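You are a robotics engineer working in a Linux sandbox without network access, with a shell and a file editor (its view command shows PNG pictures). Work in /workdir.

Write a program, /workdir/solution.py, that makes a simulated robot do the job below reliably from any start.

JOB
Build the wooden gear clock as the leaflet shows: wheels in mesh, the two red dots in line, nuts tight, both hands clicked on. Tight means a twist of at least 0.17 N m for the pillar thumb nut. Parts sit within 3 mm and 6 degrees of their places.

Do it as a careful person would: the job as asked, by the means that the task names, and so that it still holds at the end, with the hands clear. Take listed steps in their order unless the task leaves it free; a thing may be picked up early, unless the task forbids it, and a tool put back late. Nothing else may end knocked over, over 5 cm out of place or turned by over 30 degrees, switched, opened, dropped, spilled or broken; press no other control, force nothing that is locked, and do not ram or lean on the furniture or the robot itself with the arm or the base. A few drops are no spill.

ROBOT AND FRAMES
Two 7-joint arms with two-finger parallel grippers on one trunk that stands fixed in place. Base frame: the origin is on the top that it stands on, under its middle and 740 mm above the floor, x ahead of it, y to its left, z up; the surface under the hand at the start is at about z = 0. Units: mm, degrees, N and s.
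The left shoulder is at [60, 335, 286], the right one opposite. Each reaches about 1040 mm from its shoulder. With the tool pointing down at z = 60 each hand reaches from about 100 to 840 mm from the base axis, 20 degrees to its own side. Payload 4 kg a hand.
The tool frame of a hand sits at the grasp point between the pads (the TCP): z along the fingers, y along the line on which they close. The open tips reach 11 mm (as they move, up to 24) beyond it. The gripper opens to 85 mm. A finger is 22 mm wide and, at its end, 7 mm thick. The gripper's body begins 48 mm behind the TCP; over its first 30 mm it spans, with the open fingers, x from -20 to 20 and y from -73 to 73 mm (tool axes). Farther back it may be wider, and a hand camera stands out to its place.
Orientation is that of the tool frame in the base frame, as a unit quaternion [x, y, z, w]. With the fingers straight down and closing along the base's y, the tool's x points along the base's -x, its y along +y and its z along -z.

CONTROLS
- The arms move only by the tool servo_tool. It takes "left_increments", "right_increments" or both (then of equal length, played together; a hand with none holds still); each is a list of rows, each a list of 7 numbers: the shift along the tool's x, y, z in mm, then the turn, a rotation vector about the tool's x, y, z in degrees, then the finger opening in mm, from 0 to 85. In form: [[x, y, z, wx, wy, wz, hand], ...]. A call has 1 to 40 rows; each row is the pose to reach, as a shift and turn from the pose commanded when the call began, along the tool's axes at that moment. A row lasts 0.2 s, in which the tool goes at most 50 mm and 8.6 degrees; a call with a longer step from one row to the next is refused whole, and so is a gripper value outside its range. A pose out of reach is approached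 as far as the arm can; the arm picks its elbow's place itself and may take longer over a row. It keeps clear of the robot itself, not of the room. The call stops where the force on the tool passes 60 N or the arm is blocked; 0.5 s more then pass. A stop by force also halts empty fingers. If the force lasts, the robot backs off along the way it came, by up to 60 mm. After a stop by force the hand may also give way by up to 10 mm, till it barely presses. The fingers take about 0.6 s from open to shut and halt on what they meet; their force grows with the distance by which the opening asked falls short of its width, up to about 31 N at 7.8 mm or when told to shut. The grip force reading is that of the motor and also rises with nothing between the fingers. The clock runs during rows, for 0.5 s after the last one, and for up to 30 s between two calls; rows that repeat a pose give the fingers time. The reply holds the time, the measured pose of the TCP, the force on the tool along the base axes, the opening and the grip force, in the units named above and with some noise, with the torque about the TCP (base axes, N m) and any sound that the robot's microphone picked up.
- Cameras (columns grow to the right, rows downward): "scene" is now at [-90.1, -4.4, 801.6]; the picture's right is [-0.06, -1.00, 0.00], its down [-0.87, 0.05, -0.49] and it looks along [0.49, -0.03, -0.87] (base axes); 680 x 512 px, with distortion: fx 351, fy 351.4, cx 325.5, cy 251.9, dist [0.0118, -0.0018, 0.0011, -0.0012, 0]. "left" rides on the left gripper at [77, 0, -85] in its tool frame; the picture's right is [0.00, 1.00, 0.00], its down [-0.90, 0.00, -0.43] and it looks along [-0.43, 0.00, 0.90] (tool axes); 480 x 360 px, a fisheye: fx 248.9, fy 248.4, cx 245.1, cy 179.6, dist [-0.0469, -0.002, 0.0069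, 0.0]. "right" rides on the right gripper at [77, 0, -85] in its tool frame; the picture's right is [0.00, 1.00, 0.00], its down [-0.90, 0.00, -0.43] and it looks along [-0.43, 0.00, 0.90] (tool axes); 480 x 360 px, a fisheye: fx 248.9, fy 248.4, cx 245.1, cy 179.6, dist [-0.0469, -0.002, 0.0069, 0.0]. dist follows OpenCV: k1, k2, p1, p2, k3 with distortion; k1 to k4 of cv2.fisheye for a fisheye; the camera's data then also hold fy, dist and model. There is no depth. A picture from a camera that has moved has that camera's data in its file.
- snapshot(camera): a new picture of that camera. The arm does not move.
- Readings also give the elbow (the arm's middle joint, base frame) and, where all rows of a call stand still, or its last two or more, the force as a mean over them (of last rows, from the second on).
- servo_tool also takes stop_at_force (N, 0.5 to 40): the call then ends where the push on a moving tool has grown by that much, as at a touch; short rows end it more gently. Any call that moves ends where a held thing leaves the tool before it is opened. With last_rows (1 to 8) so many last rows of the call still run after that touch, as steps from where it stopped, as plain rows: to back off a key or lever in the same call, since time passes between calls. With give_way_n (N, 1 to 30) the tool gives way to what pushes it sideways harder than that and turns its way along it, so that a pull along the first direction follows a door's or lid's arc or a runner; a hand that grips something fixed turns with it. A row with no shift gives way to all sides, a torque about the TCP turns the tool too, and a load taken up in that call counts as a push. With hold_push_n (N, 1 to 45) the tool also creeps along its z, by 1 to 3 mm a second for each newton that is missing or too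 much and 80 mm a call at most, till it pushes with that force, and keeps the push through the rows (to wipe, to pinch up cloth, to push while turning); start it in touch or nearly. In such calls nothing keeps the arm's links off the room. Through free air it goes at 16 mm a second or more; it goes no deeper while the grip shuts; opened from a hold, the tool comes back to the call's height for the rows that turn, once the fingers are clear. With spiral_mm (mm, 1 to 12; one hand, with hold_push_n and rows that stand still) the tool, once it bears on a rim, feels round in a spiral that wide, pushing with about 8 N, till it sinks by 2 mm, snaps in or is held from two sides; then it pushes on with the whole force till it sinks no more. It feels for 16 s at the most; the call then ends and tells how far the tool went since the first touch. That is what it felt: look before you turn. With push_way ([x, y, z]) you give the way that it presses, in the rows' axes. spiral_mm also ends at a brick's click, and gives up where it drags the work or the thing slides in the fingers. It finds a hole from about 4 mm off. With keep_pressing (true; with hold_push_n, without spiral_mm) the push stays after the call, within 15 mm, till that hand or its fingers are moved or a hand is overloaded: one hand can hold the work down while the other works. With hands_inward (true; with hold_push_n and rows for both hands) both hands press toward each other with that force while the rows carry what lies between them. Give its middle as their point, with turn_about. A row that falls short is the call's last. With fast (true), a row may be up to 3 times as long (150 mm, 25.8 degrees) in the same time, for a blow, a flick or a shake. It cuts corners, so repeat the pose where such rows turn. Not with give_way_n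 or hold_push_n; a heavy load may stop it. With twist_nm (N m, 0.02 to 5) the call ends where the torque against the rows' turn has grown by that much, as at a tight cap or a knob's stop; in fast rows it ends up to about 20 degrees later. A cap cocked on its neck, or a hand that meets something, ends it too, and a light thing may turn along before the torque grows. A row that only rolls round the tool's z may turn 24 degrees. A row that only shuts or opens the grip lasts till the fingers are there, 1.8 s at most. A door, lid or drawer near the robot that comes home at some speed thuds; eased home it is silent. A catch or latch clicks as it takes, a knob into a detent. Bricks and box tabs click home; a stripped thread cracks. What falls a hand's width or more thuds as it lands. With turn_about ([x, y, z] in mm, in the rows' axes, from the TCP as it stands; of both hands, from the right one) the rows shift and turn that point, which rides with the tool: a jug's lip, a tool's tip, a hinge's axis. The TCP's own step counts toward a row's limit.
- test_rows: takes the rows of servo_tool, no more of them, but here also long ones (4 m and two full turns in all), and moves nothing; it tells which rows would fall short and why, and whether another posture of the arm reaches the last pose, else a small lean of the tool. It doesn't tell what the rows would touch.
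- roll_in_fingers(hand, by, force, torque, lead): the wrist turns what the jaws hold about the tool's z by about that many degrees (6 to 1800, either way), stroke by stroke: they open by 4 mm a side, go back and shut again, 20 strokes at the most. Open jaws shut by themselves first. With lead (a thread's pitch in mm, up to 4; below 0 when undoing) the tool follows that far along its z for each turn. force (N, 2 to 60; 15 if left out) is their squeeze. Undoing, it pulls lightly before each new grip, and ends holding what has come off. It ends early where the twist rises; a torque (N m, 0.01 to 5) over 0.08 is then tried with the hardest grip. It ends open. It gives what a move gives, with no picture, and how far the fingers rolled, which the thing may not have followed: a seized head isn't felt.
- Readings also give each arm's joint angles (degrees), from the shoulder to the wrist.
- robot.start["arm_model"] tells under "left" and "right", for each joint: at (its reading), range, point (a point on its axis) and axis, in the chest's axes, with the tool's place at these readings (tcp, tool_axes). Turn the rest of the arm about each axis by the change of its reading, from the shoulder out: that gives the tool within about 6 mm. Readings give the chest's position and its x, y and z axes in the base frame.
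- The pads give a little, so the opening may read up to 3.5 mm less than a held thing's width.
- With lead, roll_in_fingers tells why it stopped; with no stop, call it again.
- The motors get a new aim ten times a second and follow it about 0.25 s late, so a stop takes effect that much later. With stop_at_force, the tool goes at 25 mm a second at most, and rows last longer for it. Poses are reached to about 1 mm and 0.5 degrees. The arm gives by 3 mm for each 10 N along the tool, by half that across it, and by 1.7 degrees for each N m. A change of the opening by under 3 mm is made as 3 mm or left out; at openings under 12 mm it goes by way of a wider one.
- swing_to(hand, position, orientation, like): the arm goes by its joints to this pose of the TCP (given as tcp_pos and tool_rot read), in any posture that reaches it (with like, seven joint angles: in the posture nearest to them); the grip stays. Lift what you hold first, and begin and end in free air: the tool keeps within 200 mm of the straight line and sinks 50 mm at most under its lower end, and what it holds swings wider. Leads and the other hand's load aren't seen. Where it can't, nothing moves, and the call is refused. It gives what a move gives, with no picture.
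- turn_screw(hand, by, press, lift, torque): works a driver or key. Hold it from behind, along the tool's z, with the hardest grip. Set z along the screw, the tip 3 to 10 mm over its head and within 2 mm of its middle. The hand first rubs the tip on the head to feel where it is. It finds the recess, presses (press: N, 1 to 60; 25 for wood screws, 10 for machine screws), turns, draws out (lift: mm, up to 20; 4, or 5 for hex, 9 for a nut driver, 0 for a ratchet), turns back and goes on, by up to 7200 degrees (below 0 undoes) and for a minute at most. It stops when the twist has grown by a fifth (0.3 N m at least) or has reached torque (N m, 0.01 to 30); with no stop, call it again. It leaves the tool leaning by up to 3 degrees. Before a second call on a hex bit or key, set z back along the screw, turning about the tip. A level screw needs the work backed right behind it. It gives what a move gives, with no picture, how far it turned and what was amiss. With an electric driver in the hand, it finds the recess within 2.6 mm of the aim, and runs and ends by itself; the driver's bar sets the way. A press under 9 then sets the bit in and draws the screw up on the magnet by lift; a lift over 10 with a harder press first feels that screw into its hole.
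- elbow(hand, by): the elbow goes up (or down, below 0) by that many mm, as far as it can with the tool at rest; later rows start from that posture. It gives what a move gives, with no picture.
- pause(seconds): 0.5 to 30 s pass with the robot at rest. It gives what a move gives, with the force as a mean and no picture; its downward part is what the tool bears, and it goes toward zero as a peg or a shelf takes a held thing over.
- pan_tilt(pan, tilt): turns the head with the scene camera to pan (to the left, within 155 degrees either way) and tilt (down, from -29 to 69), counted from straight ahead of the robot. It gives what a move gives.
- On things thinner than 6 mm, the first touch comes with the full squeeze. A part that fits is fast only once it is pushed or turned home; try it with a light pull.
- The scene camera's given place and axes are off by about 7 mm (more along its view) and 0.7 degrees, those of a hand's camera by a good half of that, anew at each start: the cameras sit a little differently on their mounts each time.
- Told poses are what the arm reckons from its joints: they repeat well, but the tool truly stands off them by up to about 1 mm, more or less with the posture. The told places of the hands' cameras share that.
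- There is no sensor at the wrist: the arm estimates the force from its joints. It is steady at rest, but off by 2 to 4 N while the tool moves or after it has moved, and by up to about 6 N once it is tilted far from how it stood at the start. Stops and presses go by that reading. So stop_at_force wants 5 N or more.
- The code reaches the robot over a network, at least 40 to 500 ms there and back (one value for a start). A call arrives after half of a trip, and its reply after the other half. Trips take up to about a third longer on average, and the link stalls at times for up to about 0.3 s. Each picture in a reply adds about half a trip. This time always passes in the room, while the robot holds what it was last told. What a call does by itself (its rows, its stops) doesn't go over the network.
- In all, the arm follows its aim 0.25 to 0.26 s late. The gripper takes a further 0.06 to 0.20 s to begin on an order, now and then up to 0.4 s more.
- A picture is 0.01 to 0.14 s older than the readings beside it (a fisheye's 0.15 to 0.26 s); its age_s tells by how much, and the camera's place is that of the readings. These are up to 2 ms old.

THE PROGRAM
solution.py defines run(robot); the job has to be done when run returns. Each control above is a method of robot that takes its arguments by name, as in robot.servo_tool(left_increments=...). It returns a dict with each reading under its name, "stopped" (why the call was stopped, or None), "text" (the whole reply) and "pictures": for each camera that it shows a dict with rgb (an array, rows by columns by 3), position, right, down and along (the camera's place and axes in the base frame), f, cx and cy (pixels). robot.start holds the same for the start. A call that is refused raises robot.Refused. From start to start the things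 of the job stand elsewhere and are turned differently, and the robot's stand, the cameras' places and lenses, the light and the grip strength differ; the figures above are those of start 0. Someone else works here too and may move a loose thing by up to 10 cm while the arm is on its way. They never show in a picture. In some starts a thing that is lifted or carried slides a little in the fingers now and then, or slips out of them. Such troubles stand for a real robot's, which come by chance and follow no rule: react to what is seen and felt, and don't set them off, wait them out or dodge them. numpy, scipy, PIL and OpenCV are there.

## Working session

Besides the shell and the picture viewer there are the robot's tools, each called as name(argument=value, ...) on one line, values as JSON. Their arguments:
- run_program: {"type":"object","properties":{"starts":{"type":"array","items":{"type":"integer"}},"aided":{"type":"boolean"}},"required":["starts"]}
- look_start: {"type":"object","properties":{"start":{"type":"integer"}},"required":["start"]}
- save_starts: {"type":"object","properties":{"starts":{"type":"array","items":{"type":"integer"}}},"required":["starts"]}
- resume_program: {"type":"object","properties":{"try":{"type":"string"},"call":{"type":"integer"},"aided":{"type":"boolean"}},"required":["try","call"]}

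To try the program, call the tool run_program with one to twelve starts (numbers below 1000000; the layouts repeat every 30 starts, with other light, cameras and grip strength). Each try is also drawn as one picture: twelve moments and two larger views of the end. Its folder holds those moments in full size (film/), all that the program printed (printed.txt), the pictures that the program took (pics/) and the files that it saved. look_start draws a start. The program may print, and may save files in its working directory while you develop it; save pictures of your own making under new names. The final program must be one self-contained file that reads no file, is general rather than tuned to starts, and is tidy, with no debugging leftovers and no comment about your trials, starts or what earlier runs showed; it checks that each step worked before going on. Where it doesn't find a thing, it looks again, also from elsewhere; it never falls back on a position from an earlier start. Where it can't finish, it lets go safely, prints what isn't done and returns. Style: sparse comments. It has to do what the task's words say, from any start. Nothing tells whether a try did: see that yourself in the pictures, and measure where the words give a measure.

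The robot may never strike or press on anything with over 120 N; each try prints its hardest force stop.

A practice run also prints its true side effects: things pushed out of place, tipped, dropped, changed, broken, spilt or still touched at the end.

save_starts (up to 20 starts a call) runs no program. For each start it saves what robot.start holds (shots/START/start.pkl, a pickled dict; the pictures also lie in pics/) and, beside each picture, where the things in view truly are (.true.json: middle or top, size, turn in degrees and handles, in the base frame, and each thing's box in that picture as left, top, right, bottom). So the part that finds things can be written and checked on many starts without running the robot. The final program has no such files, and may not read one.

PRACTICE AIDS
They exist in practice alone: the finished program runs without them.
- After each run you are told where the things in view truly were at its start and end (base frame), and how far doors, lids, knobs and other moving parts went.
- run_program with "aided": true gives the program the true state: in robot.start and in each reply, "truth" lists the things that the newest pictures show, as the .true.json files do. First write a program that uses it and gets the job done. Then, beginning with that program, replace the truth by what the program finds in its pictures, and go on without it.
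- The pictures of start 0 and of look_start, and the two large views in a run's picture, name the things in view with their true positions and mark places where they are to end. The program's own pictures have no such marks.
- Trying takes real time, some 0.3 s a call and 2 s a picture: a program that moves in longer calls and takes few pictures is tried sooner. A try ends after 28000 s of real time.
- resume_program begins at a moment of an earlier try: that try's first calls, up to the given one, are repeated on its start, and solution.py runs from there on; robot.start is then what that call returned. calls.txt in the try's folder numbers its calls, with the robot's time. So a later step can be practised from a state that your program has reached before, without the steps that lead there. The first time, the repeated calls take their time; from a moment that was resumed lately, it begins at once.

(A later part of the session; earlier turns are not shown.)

```bash
cd /workdir/dev; cat task.py
```

```text
# ---------------------------------------------------------------- the job

@dataclass(eq=False)
class Seat(Part):
    """A part where it belongs, in the frame of the plate."""
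    depth: float = 0.   # how far it slides from the first touch to its seat; 0 for a mere rest
    period: float = 0.  # the turn after which it fits again; 0 if it fits anyhow
    mate: Shape = None  # the pinion that it has to mesh with


def seat_of(shape, spot, z, spin=0., **traits):
    return Seat(shape, at_height(spot, z), turn(UP * spin), **traits)


CENTRE = np.zeros(3)
SEATS = [seat_of(CANNON, CENTRE, 33, depth=34),
         seat_of(PIN, HOLE, 23, depth=8),
         seat_of(MINUTE_WHEEL, HOLE, 33, depth=25.5, period=360 / 30, mate=CANNON),
         seat_of(HOUR_WHEEL, CENTRE, 42, depth=43, period=360 / 32, mate=PINION),
         *[seat_of(PILLAR, stud, 31, depth=38.5) for stud in STUDS],
         seat_of(RING, CENTRE, 55, depth=14.5, period=360),
         *[seat_of(NUT, stud, 66.5, depth=3.1) for stud in STUDS],
         seat_of(SHORT_HAND, CENTRE, 72, 55, depth=5, period=360),
         seat_of(LONG_HAND, CENTRE, 80, -60, depth=5, period=360)]
BAYS = (15., 255.)
THREAD = 6 * 360.  # how far a nut turns from the tip of its stud till it meets the ring
TIGHT = .25
SPARE = 10.
DRAG = 25.
ATTEMPTS = 10


@dataclass
class Plan:
    cost: float
    part: Part
    pose: Pose
    target: Seat


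def overlap(a, b):
    """Whether the two finds claim the same place; one pointer may also be mistaken for the other."""
    if a.shape is b.shape:
        twins = apart(a.middle, b.middle) < 1.5 * a.shape.radius
    else:
        twins = {a.shape, b.shape} == set(POINTERS) and apart(a.pos, b.pos) < 14 and abs(wrap(a.spin - b.spin)) < 15
    return twins or a.holds(b.middle) or b.holds(a.middle)


def on_seat(goal, picture):
    """The best fit of a part anywhere on its way down to the goal."""
    shape, pictures = goal.shape, [picture]
    part = Part(shape, goal.pos + UP * goal.depth / 2, goal.axes)
    part = replace(slide(core(part), pictures, goal.depth / 2 + 7, .5, ways=UP[None]), shape=shape)
    if shape.period:
        part = spun(part, pictures, reach=40 if shape in POINTERS else 180)
    lean = 2 * (shape.radius > 40)
    return rated(refine(part, pictures, (.3, .3, 2, lean, lean, 2)), pictures)


def carrying_height(held):
    return max(SAFE_HEIGHT, 100 + math.hypot(held.pos[0], held.pos[2]))


class Job:
    def __init__(self, robot):
        self.robot = robot
        self.hands = Hand(robot, 'left'), Hand(robot, 'right')
        self.hand = self.hands[0]
        self.plate = None
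        self.levels = {}
        self.todo = list(SEATS)
        self.built = []
        self.loose = []
        self.last_seen = None
        self.failed_grips = []
        self.misses = 0     # tries in a row at gripping the part
        self.drags = []     # the headings along which it has been dragged
        self.way_back = None
        self.wound = False  # whether the nut has been turned since it was put on its stud

    @property
    def clock(self):
        """The plate with all that has been put on it."""
        return replace(self.plate, shape=joined(self.built))

    def goal(self, seat):
        return seat.carried(self.plate.pos, self.plate.axes)

    def others(self, part):
        near = [other for other in self.loose if apart(other.pos, part.pos) < 180 and other.score > .3]
        return [self.clock] + [other for other in near if other is not part and not overlap(other, part)]

    def is_another(self, find):
        return any(overlap(find, part) for part in self.loose if part.shape is not find.shape and part.score > .45)

    def use(self, hand):
        """Makes way for this hand, and takes heights as its arm reckons them."""
        self.hand = hand
        self.hands[hand is self.hands[0]].park()
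        if hand.side in self.levels:
            self.plate = replace(self.plate, pos=at_height(self.plate.pos, self.levels[hand.side]))

    # ------------------------------------------------------------ finding things

    def sweep(self, hand, x=300., distance=310., ys=(430, 290, 150, 10, -130)):
        self.use(hand)
        pictures = []
        for y in ys:
            with suppress(OutOfReach):
                pictures.append(hand.view(np.array([x, hand.sign * y, 20.]), distance, 0, hand.sign * 90))
        return pictures

    def find_plate(self, pictures):
        hand = self.hand
        for x in (300., 200., 400., None):
            found = standing(joined(self.built), pictures, [hand.load] if hand.held else []) if pictures else []
            log('plate?', [(p.pos, p.spin, p.score) for p in found[:2]])  #DBG
            for plate in best_first(found):
                if plate.score > SURE and marks_match(plate, nearest_views(pictures, plate.middle)) > .2:
                    self.plate = upright(PLATE, at_height(plate.pos, self.levels.get(hand.side, plate.pos[2])), plate.spin)
                    return
            pictures = self.sweep(hand, x, ys=(150, 10, -130)) if x else ()
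        raise Trouble('the back plate is not to be seen')

    def track_plate(self, picture, others=(), spot=None):
        """Fits the whole clock to the picture, and then the edges round the spot; False if it is not there."""
        pictures = [picture]
        shifted = slide(self.clock, pictures, 6, 1, others)
        clock, turned = [refine(guess, pictures, (3, 3, 0, 0, 0, 2), others, reaches=(5, 3, 2, 1.5))
                         for guess in (shifted, spun(shifted, pictures, others, reach=16))]
        clock = turned if turned.score > clock.score + .03 else clock
        log('   plate', clock.pos - self.plate.pos, wrap(clock.spin - self.plate.spin), clock.score, err(clock))  #DBG
        if clock.score < SURE:
            return False
        if spot is not None:
            near = replace(clock, shape=around(clock.shape, spot))
            near = refine(near, pictures, (.7, .7, 0, 0, 0, 0), others, reaches=(2, 1.5))
            log('   near', near.pos - clock.pos, near.score); show('seat', picture, [near], others, near.point(at_height(spot, 50)))  #DBG
            clock = near if near.score > .3 else clock
        self.plate = replace(clock, shape=PLATE)
        return True

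    def calibrate(self, hand):
        """Sweeps this side of the table and learns how the camera sits on the hand."""
        for _ in range(3):
            pictures = self.sweep(hand)
            for picture in pictures:
                hand.mount = np.zeros(6)
                if seat_camera(picture) > .65:
                    break
            self.find_plate(pictures)
            top = self.plate.point(PLATE_TOP * UP)
            views = [hand.view(top, 215, 12, bearing(top - hand.shoulder) + hand.sign * way, lean)
                     for way, lean in ((130, 0), (220, 0), (130, 10), (45, -20))]
            views += nearest_views(pictures, top, 2)
            plate = refine(self.plate, views, [5, 5, 5, .3, .3, 3], reaches=(7, 5, 3, 2, 1.5, 1.5), mount_slack=MOUNT_SLACK)
            log('calibrated', hand.side, hand.mount, plate.pos, plate.spin, plate.tilt, [match(plate, [view])[0] for view in views], err(plate))  #DBG
            if all(match(plate, [view])[0] > SURE for view in views):
                self.plate = upright(PLATE, plate.pos, plate.spin)
                self.levels[hand.side] = plate.pos[2]
                return pictures
        raise Trouble(f'the {hand.side} camera does not agree with the arm')

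    def lacking(self, shape, least=0.):
        return sum(seat.shape is shape for seat in self.todo) - sum(p.shape is shape and p.score > least for p in self.loose)

    def take_stock(self, sweeps, shapes):
        """Adds what the pictures show of these shapes to the loose parts; gives the less likely finds."""
        found = list(self.loose)
        for search in (standing, fallen):
            others = [self.clock] + [part for part in self.loose if part.score > .45]
            for shape in shapes:
                if search is standing or self.lacking(shape, .45) > 0:
                    self.robot.pause(seconds=.5)  # keeps the link from falling silent during a long search
                    finds = [part for pictures in sweeps if pictures for part in search(shape, pictures, others)]
                    found += [part for part in finds if not self.is_another(part)]
            self.loose, spare = [], []
            for part in best_first(found):
                if part.score > .25 and not any(overlap(part, other) for other in [self.clock, *self.loose]):
                    (self.loose if self.lacking(part.shape) > 0 else spare).append(part)
        for part in [p for p in self.loose + spare[:3] if p.shape in shapes]: log('   stock' if part in self.loose else '   spare', part.shape.name, part.middle, part.tilt, part.score, err(part))  #DBG
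        return spare

    def survey(self):
        for hand in self.hands:
            hand.park()
        sweeps = [self.calibrate(hand) for hand in self.hands]
        self.take_stock(sweeps, list(dict.fromkeys(seat.shape for seat in self.todo)))

    def guesses(self, shape):
        """Places where a part of this shape may be, looking further and further for it."""
        def known():
            return best_first(part for part in self.loose if part.shape is shape)

        def seen_in(pictures):
            spare = self.take_stock([pictures], [shape])
            return known() + [part for part in spare if part.shape is shape][:1]

        yield from known()
        spot = at_height(self.plate.pos if self.last_seen is None else self.last_seen, 20)
        hands = sorted(self.hands, key=lambda hand: apart(spot, hand.shoulder) - 200 * (hand is self.hand))
        self.use(hands[0])
        with suppress(OutOfReach):
            pictures = [hands[0].view(spot, 250, slant) for slant in (-5, 22)]
            yield from seen_in(pictures)
            if not shape.tint:
                self.use(hands[0])
                spot = at_height(spot, 48)
                propped = leaning(shape, pictures[:1] + hands[0].views_round(spot, 230), spot, 65, [self.clock])
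                log('   propped', propped.middle, propped.tilt, propped.score, err(propped))  #DBG
                if propped.score > .2 and not self.is_another(propped):
                    yield propped
        for x, distance, ys in ((300., 310., (430, 290, 150, 10)), (170., 230., (520, 410, 300, 190, 80, -30)),
                                (400., 230., (520, 410, 300, 190, 80, -30))):
            for hand in hands:
                yield from seen_in(self.sweep(hand, x, distance, ys))

    def inspect(self, hand, guess):
        """The best fit of the part in close pictures of where it is thought to be, and the first of them."""
        self.use(hand)
        shape, others = guess.shape, self.others(guess)
        distance, slants = (260, (4, 18)) if shape is RING else (180, (-3, 27))
        pictures = [hand.view(guess.middle, distance, slant) for slant in slants]
        fits = [level_or_leaning(guess, pictures, others)]
        if shape.tint and (fits[0].score < PLAIN or not guess.stands):
            fits.append(lying(shape, pictures, guess.middle, pictures[0].eye, others))
        if max(fit.score for fit in fits) < PLAIN:
            about = [level_or_leaning(fit, pictures, others) for fit in standing(shape, pictures, others)[:3]]
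            about += fallen(shape, pictures, others + [fit for fit in fits + about if fit.score > SURE])
            fits += [fit for fit in about if not (overlap(fit, self.clock) or self.is_another(fit))]
        part = max(fits, key=lambda fit: fit.score)
        if not shape.tint and (part.score < .46 or max(part.tilt, guess.tilt) > 12):
            views = pictures[:1] + hand.views_round(guess.middle, distance)
            propped = leaning(shape, views, guess.middle, 25, others)
            views = facing(propped, views)[:3]
            propped = settle_leaning(propped, views, others)
            fits.append(propped)  #DBG
            part = propped if propped.score > rated(part, views, others).score + .04 else part
        if guess.oriented and overlap(part, guess) and abs(part.axes[:, 2] @ guess.axes[:, 2]) > .7:
            part = replace(part if part.axes[:, 2] @ guess.axes[:, 2] > 0 else part.upended(), oriented=True)
        log('inspected', hand.side, part.shape.name, part.pos, part.tilt, part.spin, part.score, [f.score for f in fits], err(part))  #DBG
        for picture in pictures: show('inspect', picture, [part], others, prior=guess)  #DBG
        return part, pictures[0]

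    def find(self, seat):
        """A close look at a part for this seat, with the hand that is best placed to take it."""
        for guess in self.guesses(seat.shape):
            for _ in range(3):
                hand = min(self.hands, key=lambda hand: self.effort(hand, guess, seat))
                self.loose = [other for other in self.loose if not (other.shape is seat.shape and overlap(other, guess))]
                try:
                    part, picture = self.inspect(hand, guess)
                except OutOfReach:
                    break
                if max(part.score, guess.score) > SURE:
                    self.last_seen = (part if part.score > SURE else guess).middle
                if part.score < .3:
                    break
                if apart(part.middle, guess.middle) < 25 and part.stands == guess.stands:
                    if part.score < SURE:
                        break
                    return part, picture
                guess = part
        raise Missing('it is not to be seen')

    # ------------------------------------------------------------ planning

    def room(self, pose, parts):
        return clearance(pose, pose.width + SPARE, parts, self.plate.pos[0] + 170)

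    def rests(self, shape):
        """Flat places between the studs where a part can be set down and gripped anew."""
        if shape is RING:
            return []
        radius, z = (92.5, RING_TOP) if any(part.shape is RING for part in self.built) else (80, PLATE_TOP)
        period = 360 if shape.period == 360 else 0
        return [seat_of(shape, heading(bay) * radius, z, bay + side, period=period)
                for bay in BAYS for side in ((90, -90) if period else (0,))]

    def turnings(self, shape):
        """Rests for a part on its side, turned so that it can be stood up from there."""
        rests, options = self.rests(shape), []
        for rest, angle in product(rests, range(0, 360, 30)):
            laid = Seat(shape, rest.pos, turn(UP * angle) @ turn([0, shape.lying_tilt, 0]), oriented=True, period=360)
            laid = laid.moved(rest.pos - at_height(laid.middle, laid.bottom))
            costs = [plan.cost for hand in self.hands for plan in self.grips(hand, self.goal(laid), rests)]
            options += [(min(costs), laid)] if costs else []
        return [laid for _, laid in sorted(options, key=lambda option: option[0])]
< truncated lines 290-455 >
...e, height), pose.pos)):
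                    break
            else:
                self.failed_grips.append((hand.side, self.way_back.yaw))
                raise OutOfReach('it cannot be seated as it lies in the fingers')
            hand.travel(peek_place(pose, height), pose.yaw, pose.pitch, height)
            picture = hand.look()
            if seat.depth:
                self.check_grip(picture)
            if not self.track_plate(picture, [hand.load], seat.pos if seat.depth and seat.shape is not RING else None):
                self.find_plate([picture])
                continue
            pose = pose_for(hand.held, self.goal(seat), pose.yaw, seat.period)
            if not hand.reaches(pose.pos, pose.yaw, pose.pitch):
                continue
            over = pose.pos + UP * (seat.depth + 4 if seat.depth else 14)
            hand.line(at_height(over, max(over[2], height)), pose.axes)
            hand.line(over, pose.axes, step=10)
            if not seat.depth:
                return pose
            picture, plate = hand.look(), self.plate
            self.check_grip(picture)
            if self.track_plate(picture, [hand.load]) and apart(plate.pos, self.plate.pos) < 3:
                self.plate = self.plate if seat.shape is RING else plate
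                return pose_for(hand.held, self.goal(seat), pose.yaw, seat.period)
        raise Trouble('its seat cannot be made out')

    def insert(self, seat):
        """Lowers the held part onto its seat, and stirs it home where it catches."""
        def rise():
            log('   rise', hand.load.pos - goal.pos, hand.force, bool(hand.stopped))  #DBG
            return hand.load.pos[2] - goal.pos[2]

        hand, pose = self.hand, self.carry(seat)
        goal, self.wound = self.goal(seat), False
        hand.line(pose.pos + UP * (seat.depth + 3), pose.axes, step=5)
        hand.line(pose.pos - UP * 2.5, step=1.3, stop_at_force=6)
        first = rise()
        for radius in (1.2, 1.9, 2.6, 3.3):
            if (height := rise()) < max(min(2.5, seat.depth - 1.9), first - seat.depth + 1.1):
                return
            hand.stir(pose, 1.2 if height < seat.depth - 4 else radius, goal.pos, seat.period / 2 if seat.mate else 0)
        # A nut that seems a little high may have caught on its thread, and pulling it off would lift the clock.
        if rise() > (4.5 if seat.shape is NUT else seat.depth - 1.5) and not self.clicked:
            raise Trouble('it does not go onto its seat')

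    def set_down(self, rest):
        hand, pose = self.hand, self.carry(rest)
        hand.line(pose.pos - 8 * UP, step=1.2, stop_at_force=5)
        log('set down', hand.load.pos - self.goal(rest).pos, hand.force, bool(hand.stopped), pose.yaw, pose.pitch)  #DBG
        goal = self.goal(rest)
        self.loose.append(Part(goal.shape, goal.pos, goal.axes, 1., hand.held.oriented))
        self.last_seen = goal.middle
        self.let_go()

    def let_go(self):
        """Opens the fingers a little and draws them up."""
        hand = self.hand
        if hand.opening < hand.gap + 3:
            hand.set_gap(min(85., hand.gap + SPARE))
        if hand.pos[2] < SAFE_HEIGHT + 8:
            hand.line(at_height(hand.aim[0], SAFE_HEIGHT + 12), step=12)

    def put_away(self):
        """Empties the hand: onto a rest, or else back where the part was taken from."""
        hand, pose, rests = self.hand, self.way_back, []
        if hand.held:
            taken = hand.held.carried(pose.pos, pose.axes)
            rests = self.rests(taken.shape) + ([] if taken.stands else self.turnings(taken.shape))
        for rest in rests:
            with suppress(Trouble):
                if hand.held and any(self.placings(hand, hand.held, rest)):
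                    return self.set_down(rest)
        with suppress(Trouble):
            if hand.held:
                hand.travel(pose.pos + 20 * UP, pose.yaw, pose.pitch, carrying_height(hand.held), pose.roll)
                hand.line(pose.pos - 6 * UP, step=1.5, stop_at_force=6)
                self.loose.append(replace(hand.load, score=1.))
        self.last_seen = hand.pos
        self.let_go()

    def bring(self, seat):
        """Puts a part onto the seat, by way of a rest where it has to be gripped anew."""
        for _ in range(6):
            part, picture = self.find(seat)
            if self.misses > 1 and (part.shape.tint or part.tilt < 20):
                self.drag(part, picture)
                continue
            try:
                target = self.take(part, seat, picture)
                if target is seat:
                    self.forget_sounds()
                    self.insert(seat)
                    self.last_seen = self.goal(seat).pos
                    return self.let_go()
                self.set_down(target)
            except Trouble as trouble:  #DBG
                log('   oops', trouble)  #DBG
                self.put_away()  #DBG
                raise  #DBG
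            except Trouble:
                self.put_away()
                raise
        raise Trouble('no grip on it suits its seat')

    # ------------------------------------------------------------ checking and fastening

    def seated(self, seat):
        """The part as it sits on its seat, or None; in doubt it is looked at from other sides."""
        hand, shape, fits = self.hand, seat.shape, []
        angle = dict(distance=240, slant=12) if shape is RING else dict(distance=150, slant=30, lean=20 * (shape is NUT))
        for swing in (0, 70, -140):
            picture = hand.view(self.goal(seat).middle, yaw=hand.yaw + swing, **angle)
            if not self.track_plate(picture, [self.goal(seat)]):
                self.find_plate([picture])
                continue
            part = on_seat(self.goal(seat), picture)
            if shape is NUT and not self.wound and self.thread_left(part) < 2.5:
                # A nut that has slid down its stud unturned is upside down.
                part = replace(part.upended(), oriented=True)
            fits.append(part)
            log('seated?', part.pos - self.goal(seat).pos, part.tilt, wrap(part.spin - self.goal(seat).spin), part.score, err(part)); show('seated', picture, [part])  #DBG
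            if part.score > SURE and self.is_home(part, seat):
                return part
        fits = sorted((fit for fit in fits if fit.score > .25), key=lambda fit: fit.pos[2])
        return fits[len(fits) // 2] if fits else None

    def thread_left(self, nut):
        return nut.pos[2] - self.plate.pos[2] - RING_TOP

    def is_home(self, part, seat):
        goal = self.goal(seat)
        turned = seat.period == 360 and abs(wrap(part.spin - goal.spin)) > 6
        return part.pos[2] < goal.pos[2] + 3 and part.tilt < 3 and not turned

    def set_mesh(self, seat):
        """Chooses the wheel's turn so that its teeth drop between those of the pinion."""
        below = next(part for part in self.built if part.shape.drums is seat.mate.drums)
        for _ in range(3):
            pictures = [self.hand.view(self.goal(below).middle, 160, 8)]
            if self.track_plate(pictures[0]):
                break
            self.find_plate(pictures)
        pinion = refine(slide(core(self.goal(below)), pictures, 2, 1), pictures, (2, 2, 0, 0, 0, 0))
        pinion = refine(spun(replace(pinion, shape=seat.mate), pictures), pictures, (.3, .3, 0, 0, 0, 3))
        log('mate', pinion.spin, pinion.score); show('mate', pictures[0], [pinion])  #DBG
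        toward = bearing(seat.pos - below.pos)
        phase = (toward + self.plate.spin - pinion.spin) / seat.mate.period
        seat.axes = turn(UP * (toward + 180 - (.5 - phase) * seat.period))

    def reach_down(self, pos, gap):
        """Brings an upright hand to where its camera looks down on `pos`."""
        for hand in sorted(self.hands, key=lambda hand: hand is not self.hand):
            for way in (180, 150, 210, 120, 240):
                yaw = bearing(pos - hand.shoulder) + hand.sign * way
                peek = peek_place(Pose(pos, tool_axes(yaw), yaw), SAFE_HEIGHT + 10)
                if hand.reaches(pos, yaw, 0) and hand.reaches(peek, yaw, 0):
                    self.use(hand)
                    if hand.can_travel(peek, yaw, 0, SAFE_HEIGHT) and hand.can_travel(pos, yaw, 0, SAFE_HEIGHT):
                        return hand.travel(peek, yaw, 0, SAFE_HEIGHT, gap=gap)
        raise OutOfReach('neither hand can get over it')

    def screw_down(self, seat, nut):
        """Runs the nut down till just short of the ring, and goes on in slow strokes till it is tight."""
        width = NUT.grip[0]
        to_go = 360 * (self.thread_left(nut) - 2) if self.wound else THREAD - 45
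        self.reach_down(at_height(nut.pos, RING_TOP + 4.5 + tip_reach(width)), width + SPARE)
        hand = self.hand
        pictures = [hand.look()]
        nut = rated(refine(slide(nut, pictures, 4, 1), pictures, (2, 2, 0, 0, 0, 0)), pictures)
        log('nut', nut.pos, nut.score, err(nut)); show('nut', pictures[0], [nut])  #DBG
        if nut.score < .25:
            raise Trouble('it is no longer where it was')
        pos, tight = at_height(nut.pos, self.plate.pos[2] + RING_TOP + 4.5 + tip_reach(width)), False
        hand.line(at_height(pos, SAFE_HEIGHT))
        for _ in range(10):
            hand.line(pos, tool_axes(hand.yaw), step=4, gap=width + SPARE, stop_at_force=8)
            if hand.pos[2] > pos[2] + 4:
                break
            self.wound = True
            if to_go > 10:
                reply = self.robot.roll_in_fingers(hand=hand.side, by=min(540., to_go), force=15, torque=TIGHT, lead=1.)
                hand.take_over(reply)
                to_go -= reply['fingers rolled']
                log('rolled', reply['fingers rolled'], hand.pos - pos, hand.gap, hand.stopped, nut_truth(self.robot, hand))  #DBG
                if not hand.stopped:
                    continue
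            if tight := self.tighten(pos, nut):
                break
        self.let_go()
        nut = self.seated(seat)
        if not (tight and nut and self.thread_left(nut) < 3):
            raise Trouble('it has not screwed down tight')

    def tighten(self, pos, nut):
        """One slow stroke with the hardest grip; the nut is tight once its corners pry the jaws or the clock turns along."""
        hand, swings = self.hand, np.arange(-16., 4)
        yaws = bearing(pos - hand.shoulder) + hand.sign * 180 + np.arange(75., -76, -3)
        hand.travel(pos, yaws[0], 0, 0, gap=NUT.grip[0] + SPARE)
        if not self.track_plate(hand.look(), [nut]):
            return False
        hand.set_gap(0)
        narrowest, clock, tight = hand.gap, self.clock, False
        for step in yaws[:48].reshape(-1, 3):
            before = hand.gap
            hand.play([(pos, tool_axes(yaw)) for yaw in step])
            # A sudden jump of the jaws is a loose nut skipping round, not a tight one prying them.
            narrowest, pictures = hand.gap if hand.gap > before + 1.4 else min(narrowest, hand.gap), [hand.look()]
            swing = max(swings, key=lambda angle: match(clock.swung(pos, angle), pictures, blur=1., others=[nut])[0])
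            log('   wrench', step[-1] - yaws[0], hand.gap, swing, DBG['tq'].get(hand.side), nut_truth(None, hand))  #DBG
            if tight := hand.gap > narrowest + .9 or swing < -4:
                self.plate = self.plate.swung(pos, swing)
                break
        hand.set_gap(NUT.grip[0] + SPARE)
        return tight

    @property
    def clicked(self):
        return any(hand.clicked for hand in self.hands)

    def forget_sounds(self):
        for hand in self.hands:
            hand.sounds.clear()

    def click_on(self, seat, part):
        """Presses on the hub with the finger tips, harder and harder, until it snaps."""
        gap = 2 * seat.shape.rims[1][0] + 2.5
        top = part.pos[2] + seat.shape.height + tip_reach(gap)
        self.reach_down(at_height(part.pos, top), gap)
        hand = self.hand
        if not self.track_plate(hand.look(), [part]):
            raise Trouble('the clock is no longer where it was')
        pos = at_height(self.goal(seat).pos, top)
        hand.line(pos + 14 * UP)
        hand.line(pos + 3 * UP, step=3, stop_at_force=8)
        for force in (14, 24, 38):
            hand.shift(-UP * (6 + .35 * force), step=1, stop_at_force=force)
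            log('pressed', force, hand.pos - pos, hand.force, bool(hand.stopped), hand.sounds)  #DBG
            hand.line(at_height(hand.aim[0], top + 2))
            if self.clicked:
                break
        self.let_go()
        if not self.clicked:
            raise Trouble('it has not clicked on')

    # ------------------------------------------------------------ the steps

    def attempt(self, seat):
        part = None if self.last_seen is None else self.seated(seat)
        if not (part and self.is_home(part, seat)):
            self.loose += [replace(part, score=1.)] if part else []
            if seat.mate:
                self.set_mesh(seat)
            self.bring(seat)
            part = self.seated(seat)
        if not part:
            raise Trouble('it has not stayed on its seat')
        if not self.is_home(part, seat):
            raise Trouble('it has not gone home')
        if seat.shape is NUT:
            self.screw_down(seat, part)
        elif seat.shape in POINTERS and not self.clicked:
            self.click_on(seat, part)
        z = RING_TOP if seat.shape is NUT else seat.pos[2] - (seat.shape in POINTERS)
        self.built.append(upright(seat.shape, at_height(seat.pos, z), part.spin - self.plate.spin))

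    def fit(self, seat):
        self.failed_grips, self.misses, self.drags, self.last_seen = [], 0, [], None
        self.forget_sounds()
        checkpoint(self)  #DBG
        patience = ATTEMPTS
        patience = MAX_TRIES  #DBG
        while True:
            try:
                return self.attempt(seat)
            except Trouble as trouble:
                log('TROUBLE', seat.shape.name, trouble)  #DBG
                patience -= 3 if isinstance(trouble, Missing) else 1
                if patience <= 0:
                    raise Trouble(f'{seat.shape.name}: {trouble}') from None

    def build(self):
        while self.todo:
            self.fit(self.todo[0])
            log('DONE', self.todo[0].shape.name)  #DBG
            self.todo.pop(0)


def run(robot):
    robot = Spy(robot)  #DBG
    job = Job(robot)
    try:
        if not restore(job):  #DBG
            job.survey()
        job.build()
    except (Trouble, robot.Refused) as trouble:
        print(f'Stopped. {trouble}.')
    for move_clear in (job.put_away, *[hand.park for hand in job.hands]):
        try:
            move_clear()
        except (Trouble, robot.Refused) as trouble:
            print(f'Could not move clear: {trouble}.')
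    if job.todo:
        print('Not fitted:', ', '.join(seat.shape.name for seat in job.todo) + '.')
    else:
        print('The clock is built.')
```

```bash
cd /workdir/dev; sed -n 286,460p task.py
```

```text
            laid = laid.moved(rest.pos - at_height(laid.middle, laid.bottom))
            costs = [plan.cost for hand in self.hands for plan in self.grips(hand, self.goal(laid), rests)]
            options += [(min(costs), laid)] if costs else []
        return [laid for _, laid in sorted(options, key=lambda option: option[0])]

    def placings(self, hand, held, seat):
        """Tool poses that seat the held part, those that need little turning first."""
        goal = self.goal(seat)
        others = self.others(goal)
        for swing in [0] if seat.period == 360 else sorted(range(-180, 180, 15), key=abs):
            pose = pose_for(held, goal, hand.yaw + swing, seat.period)
            if pose.pitch > (25 if seat.depth else 62) or pose.pitch < (-25 if seat.depth else -68):
                return
            pose.yaw = hand.turned_for(pose.pos, pose.yaw)
            places = pose.pos, peek_place(pose, carrying_height(held))
            if all(hand.reaches(place, pose.yaw + play, pose.pitch) for place in places for play in (-8, 8)):
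                lift, width = 0 if seat.depth else 4.5, seat.shape.grip[0] if seat.stands else 2 * seat.shape.radius
                if self.room(replace(pose, pos=pose.pos + UP * lift, width=width), others) > max(2., lift):
                    yield pose

    def grips(self, hand, part, targets, picture=None):
        """The best plan, or with a picture the best few, by which this hand takes the part to one of the targets."""
        others, plans = self.others(part), []
        ways = [(cost, twin, pose) for twin in either_way_up(part) for cost, pose in grips_on(twin)]
        if part.shape is PIN and not any(target.stands for target in targets):
            ways += [(cost, part, pose) for cost, pose in flange_grips(part)]
        for cost, twin, pose in sorted(ways, key=lambda way: way[0]):
            if len(plans) >= (40 if picture else 1):
                break
            pose.yaw = hand.turned_for(pose.pos, pose.yaw)
            if not all(hand.reaches(pose.pos + UP * lift, pose.yaw, pose.pitch, pose.roll) for lift in (0, 50)):
                continue
            room, held = self.room(pose, others), in_grip(twin, pose.pos, pose.axes)
            target = room > 1 and next((target for target in targets if any(self.placings(hand, held, target))), None)
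            if not target:
                continue
            cost += abs(pose.yaw - hand.yaw) / 25 + 3 * max(0., 5 - room) + .4 * max(0., pose.pitch)
            cost += sum(40 for side, yaw in self.failed_grips if side == hand.side and abs(wrap(yaw - pose.yaw, 180)) < 25)
            if picture:
                cost += 40 * clutter(twin, finger_tips(pose, pose.width + SPARE), picture)
                cost += 8 * (not hand.reaches(peek_place(pose, SAFE_HEIGHT), pose.yaw, pose.pitch, pose.roll))
            plans.append(Plan(cost, twin, pose, target))
        return sorted(plans, key=lambda plan: plan.cost)

    def plans(self, hand, part, seat, picture=None):
        """Ways to the seat or to a rest, best first; a part on its side may first have to be turned on a rest."""
        def stages():
            if not part.stands:
                yield self.rests(part.shape)
                yield self.turnings(part.shape)
            else:
                yield from ([seat], self.rests(part.shape))[::1 if part.tilt < 20 else -1]

        for rank, targets in enumerate(stages()):
            for plan in self.grips(hand, part, targets, picture) if targets else ():
                yield replace(plan, cost=plan.cost + 120 * rank)

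    def effort(self, hand, part, seat):
        cost = next((plan.cost for plan in self.plans(hand, part, seat)), 900)
        refusals = sum(side == hand.side for side, _ in self.failed_grips)
        return cost + apart(part.pos, hand.shoulder) / 12 + 30 * refusals

    # ------------------------------------------------------------ taking and setting down

    def take(self, part, seat, picture):
        """Grips and lifts the part; gives the seat or rest that it is to go to."""
        hand = self.hand
        self.misses += 1
        for plan in self.plans(hand, part, seat, picture):
            pose = plan.pose
            way = pose.yaw, pose.pitch, SAFE_HEIGHT, pose.roll
            if hand.can_travel(pose.pos, *way):
                break
        else:
            self.loose.append(part)
            self.failed_grips += [(hand.side, 0.), (hand.side, 90.)]
            raise Trouble(f'the {hand.side} hand cannot get at it')
        log('grip', hand.side, plan.cost, pose.pos, pose.yaw, pose.pitch, pose.roll, pose.width, 'to seat' if plan.target is seat else 'to rest T%.0f' % plan.target.tilt)  #DBG
        part, width, others, pictures = plan.part, pose.width, self.others(part), []
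        peek, hover = peek_place(pose, SAFE_HEIGHT), pose.backed_off(35)
        can_peek = hand.reaches(peek, pose.yaw, pose.pitch, pose.roll) and hand.can_travel(peek, *way)
        for place in (peek, hover) if can_peek else (hover,):
            hand.travel(place, *way, gap=width + SPARE)
            pictures.append(hand.look())
        seen = slide(part, pictures, 2, 1, others, np.eye(3)[:2 + can_peek])
        seen = rated(refine(seen, pictures, (2, 2, 2 if can_peek else .3, 0, 0, 1), others), pictures, others)
        log('hover', seen.pos - part.pos, seen.score, err(seen)); [show('hover', p, [seen], others, prior=part) for p in pictures]  #DBG
        if rated(seen, pictures[-1:], others).score < .28:
            raise Trouble('it is no longer where it was')
        pose.pos = pose.pos + seen.pos - part.pos
        hand.line(pose.pos, pose.axes, step=4, stop_at_force=8)
        self.failed_grips.append((hand.side, pose.yaw))
        if hand.stopped and hand.pos[2] > pose.pos[2] + 4:
            raise Trouble('the fingers came down on something')
        hand.set_gap(max(0., width - 9))
        log('closed', hand.gap, hand.pos - pose.pos, hand.force, 'J', np.round(hand.joints).astype(int).tolist())  #DBG
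        if abs(hand.gap - width) > 3.5:
            raise Trouble('the fingers did not close on it')
        self.failed_grips.pop()
        self.misses = 0
        hand.held, hand.held_gap, self.way_back = in_grip(seen, hand.pos, hand.axes), hand.gap, pose
        self.check_grip(hand.look(), fresh=True)
        hand.shift(UP * 25, step=5)
        return plan.target

    def crowding(self, part, way, picture):
        """How hemmed in the part would still be after it has been dragged along this heading."""
        others, shape, shift = self.others(part), part.shape, heading(way) * DRAG
        grips = sorted(grips_on(part.moved(shift)), key=lambda grip: grip[0])[:12]
        room = max((self.room(pose, others) for _, pose in grips), default=8.)
        ground = part.middle + 1.5 * shift + lattice(max(shape.radius, shape.height / 2) + 5, 3)
        spine = part.point(np.outer([.1, .5, .9], UP * shape.height)) + 6 * UP
        blocked = any(other.distance(spine + share * shift).min() < 6 for other in others for share in (.4, 1))
        return (80 * clutter(part, ground, picture) + 3 * max(0., 8 - room) + 50 * blocked + 10 * self.drags.count(way)
                - 6 * abs(heading(way) @ part.axes[:, 2]))

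    def drag(self, part, picture):
        """Draws a part that cannot be gripped toward open space, pressing on it with the shut finger tips."""
        others, shape = self.others(part), part.shape
        top = part.point([shape.rims[0][0] - 3, 0, shape.rims[0][1]]) if part.stands else part.middle + UP * (shape.radius - 4)
        start = top + UP * tip_reach(0)
        ways = sorted(range(0, 360, 30), key=lambda way: self.crowding(part, way, picture))[:4]
        log('   ways', [(way, round(self.crowding(part, way, picture))) for way in ways])  #DBG
        self.misses, self.failed_grips = 0, []
        for way, hand, swing in product(ways, sorted(self.hands, key=lambda hand: hand is not self.hand), range(0, 360, 45)):
            end, yaw = start + heading(way) * DRAG, hand.turned_for(start, way + swing)
            if all(hand.reaches(p, yaw, 0) and clearance(Pose(p, tool_axes(yaw), yaw), 0, others, np.inf) > 1 for p in (start, end)):
                self.use(hand)
                if hand.can_travel(start, yaw, 0, SAFE_HEIGHT):
                    log('drag', hand.side, way, yaw, start)  #DBG
                    self.drags.append(way)
                    hand.travel(start + 15 * UP, yaw, 0, SAFE_HEIGHT, gap=0.)
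                    hand.shift(-UP * (15 + shape.radius), step=1.5, stop_at_force=5)
                    hand.line(at_height(end, hand.aim[0][2]), step=2.5, hold_push_n=5)
                    log('dragged', hand.pos - end, hand.force, hand.stopped)  #DBG
                    self.let_go()
                    part = part.moved(.7 * (end - start))
                    break
        self.loose.append(part)

    def check_grip(self, picture, fresh=False):
        """Follows how the part has rolled between the closing pads, and makes sure that it has not slid since."""
        hand, pictures = self.hand, [picture]
        part, wide = hand.load, hand.held.shape.radius > 40
        if not wide:
            offsets = np.arange(-12, 12.1, .5)
            scores = np.max([match(core(part), pictures, np.outer(offsets, hand.axes[:, 0]) + side * hand.axes[:, 1], .6)
                             for side in (-.7, 0, .7)], axis=0)
            near = np.where(abs(offsets) <= (4.5 if fresh else 1.5), scores, 0)
            log('   offset', offsets[scores.argmax()], scores.max(), near.max(), scores[24])  #DBG
            if scores.max() > max(.28, 1.4 * near.max()):
                show('held', picture, [part], prior=part); log('   slid', err(part))  #DBG
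                raise Trouble('it has slid in the fingers')
            if fresh and part.shape.tint and near.max() > max(SURE, 1.15 * scores[offsets == 0][0]):
                part = part.moved(offsets[near.argmax()] * hand.axes[:, 0])
        if part.shape.period and part.shape is not RING:
            part = spun(part, pictures, reach=24)
        fit = refine(part, pictures, (wide / 2, wide / 2, 0, wide, wide, 3), frame=hand.axes, reaches=(4, 3, 2, 1.5))
        log('in hand', hand.held.pos, (fit.pos - hand.load.pos) @ hand.axes, turn_vector(fit.axes @ hand.load.axes.T) @ hand.axes, fit.score, err(fit)); show('held', picture, [fit], prior=part)  #DBG
        if wide and fit.score < SURE:
            raise Trouble('it has slid in the fingers')
        hand.held = fit.within(hand.pos, hand.axes) if part.shape.period else part.within(hand.pos, hand.axes)

    def carry(self, seat):
        """Brings the held part just over its seat or rest, with a look at the plate on the way; gives the pose there."""
        hand = self.hand
        for _ in range(3):
            height = carrying_height(hand.held)
            for pose in self.placings(hand, hand.held, seat):
                if all(hand.can_travel(p, pose.yaw, pose.pitch, height) for p in (peek_place(pose, height), pose.pos)):
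                    break
            else:
                self.failed_grips.append((hand.side, self.way_back.yaw))
                raise OutOfReach('it cannot be seated as it lies in the fingers')
            hand.travel(peek_place(pose, height), pose.yaw, pose.pitch, height)
```

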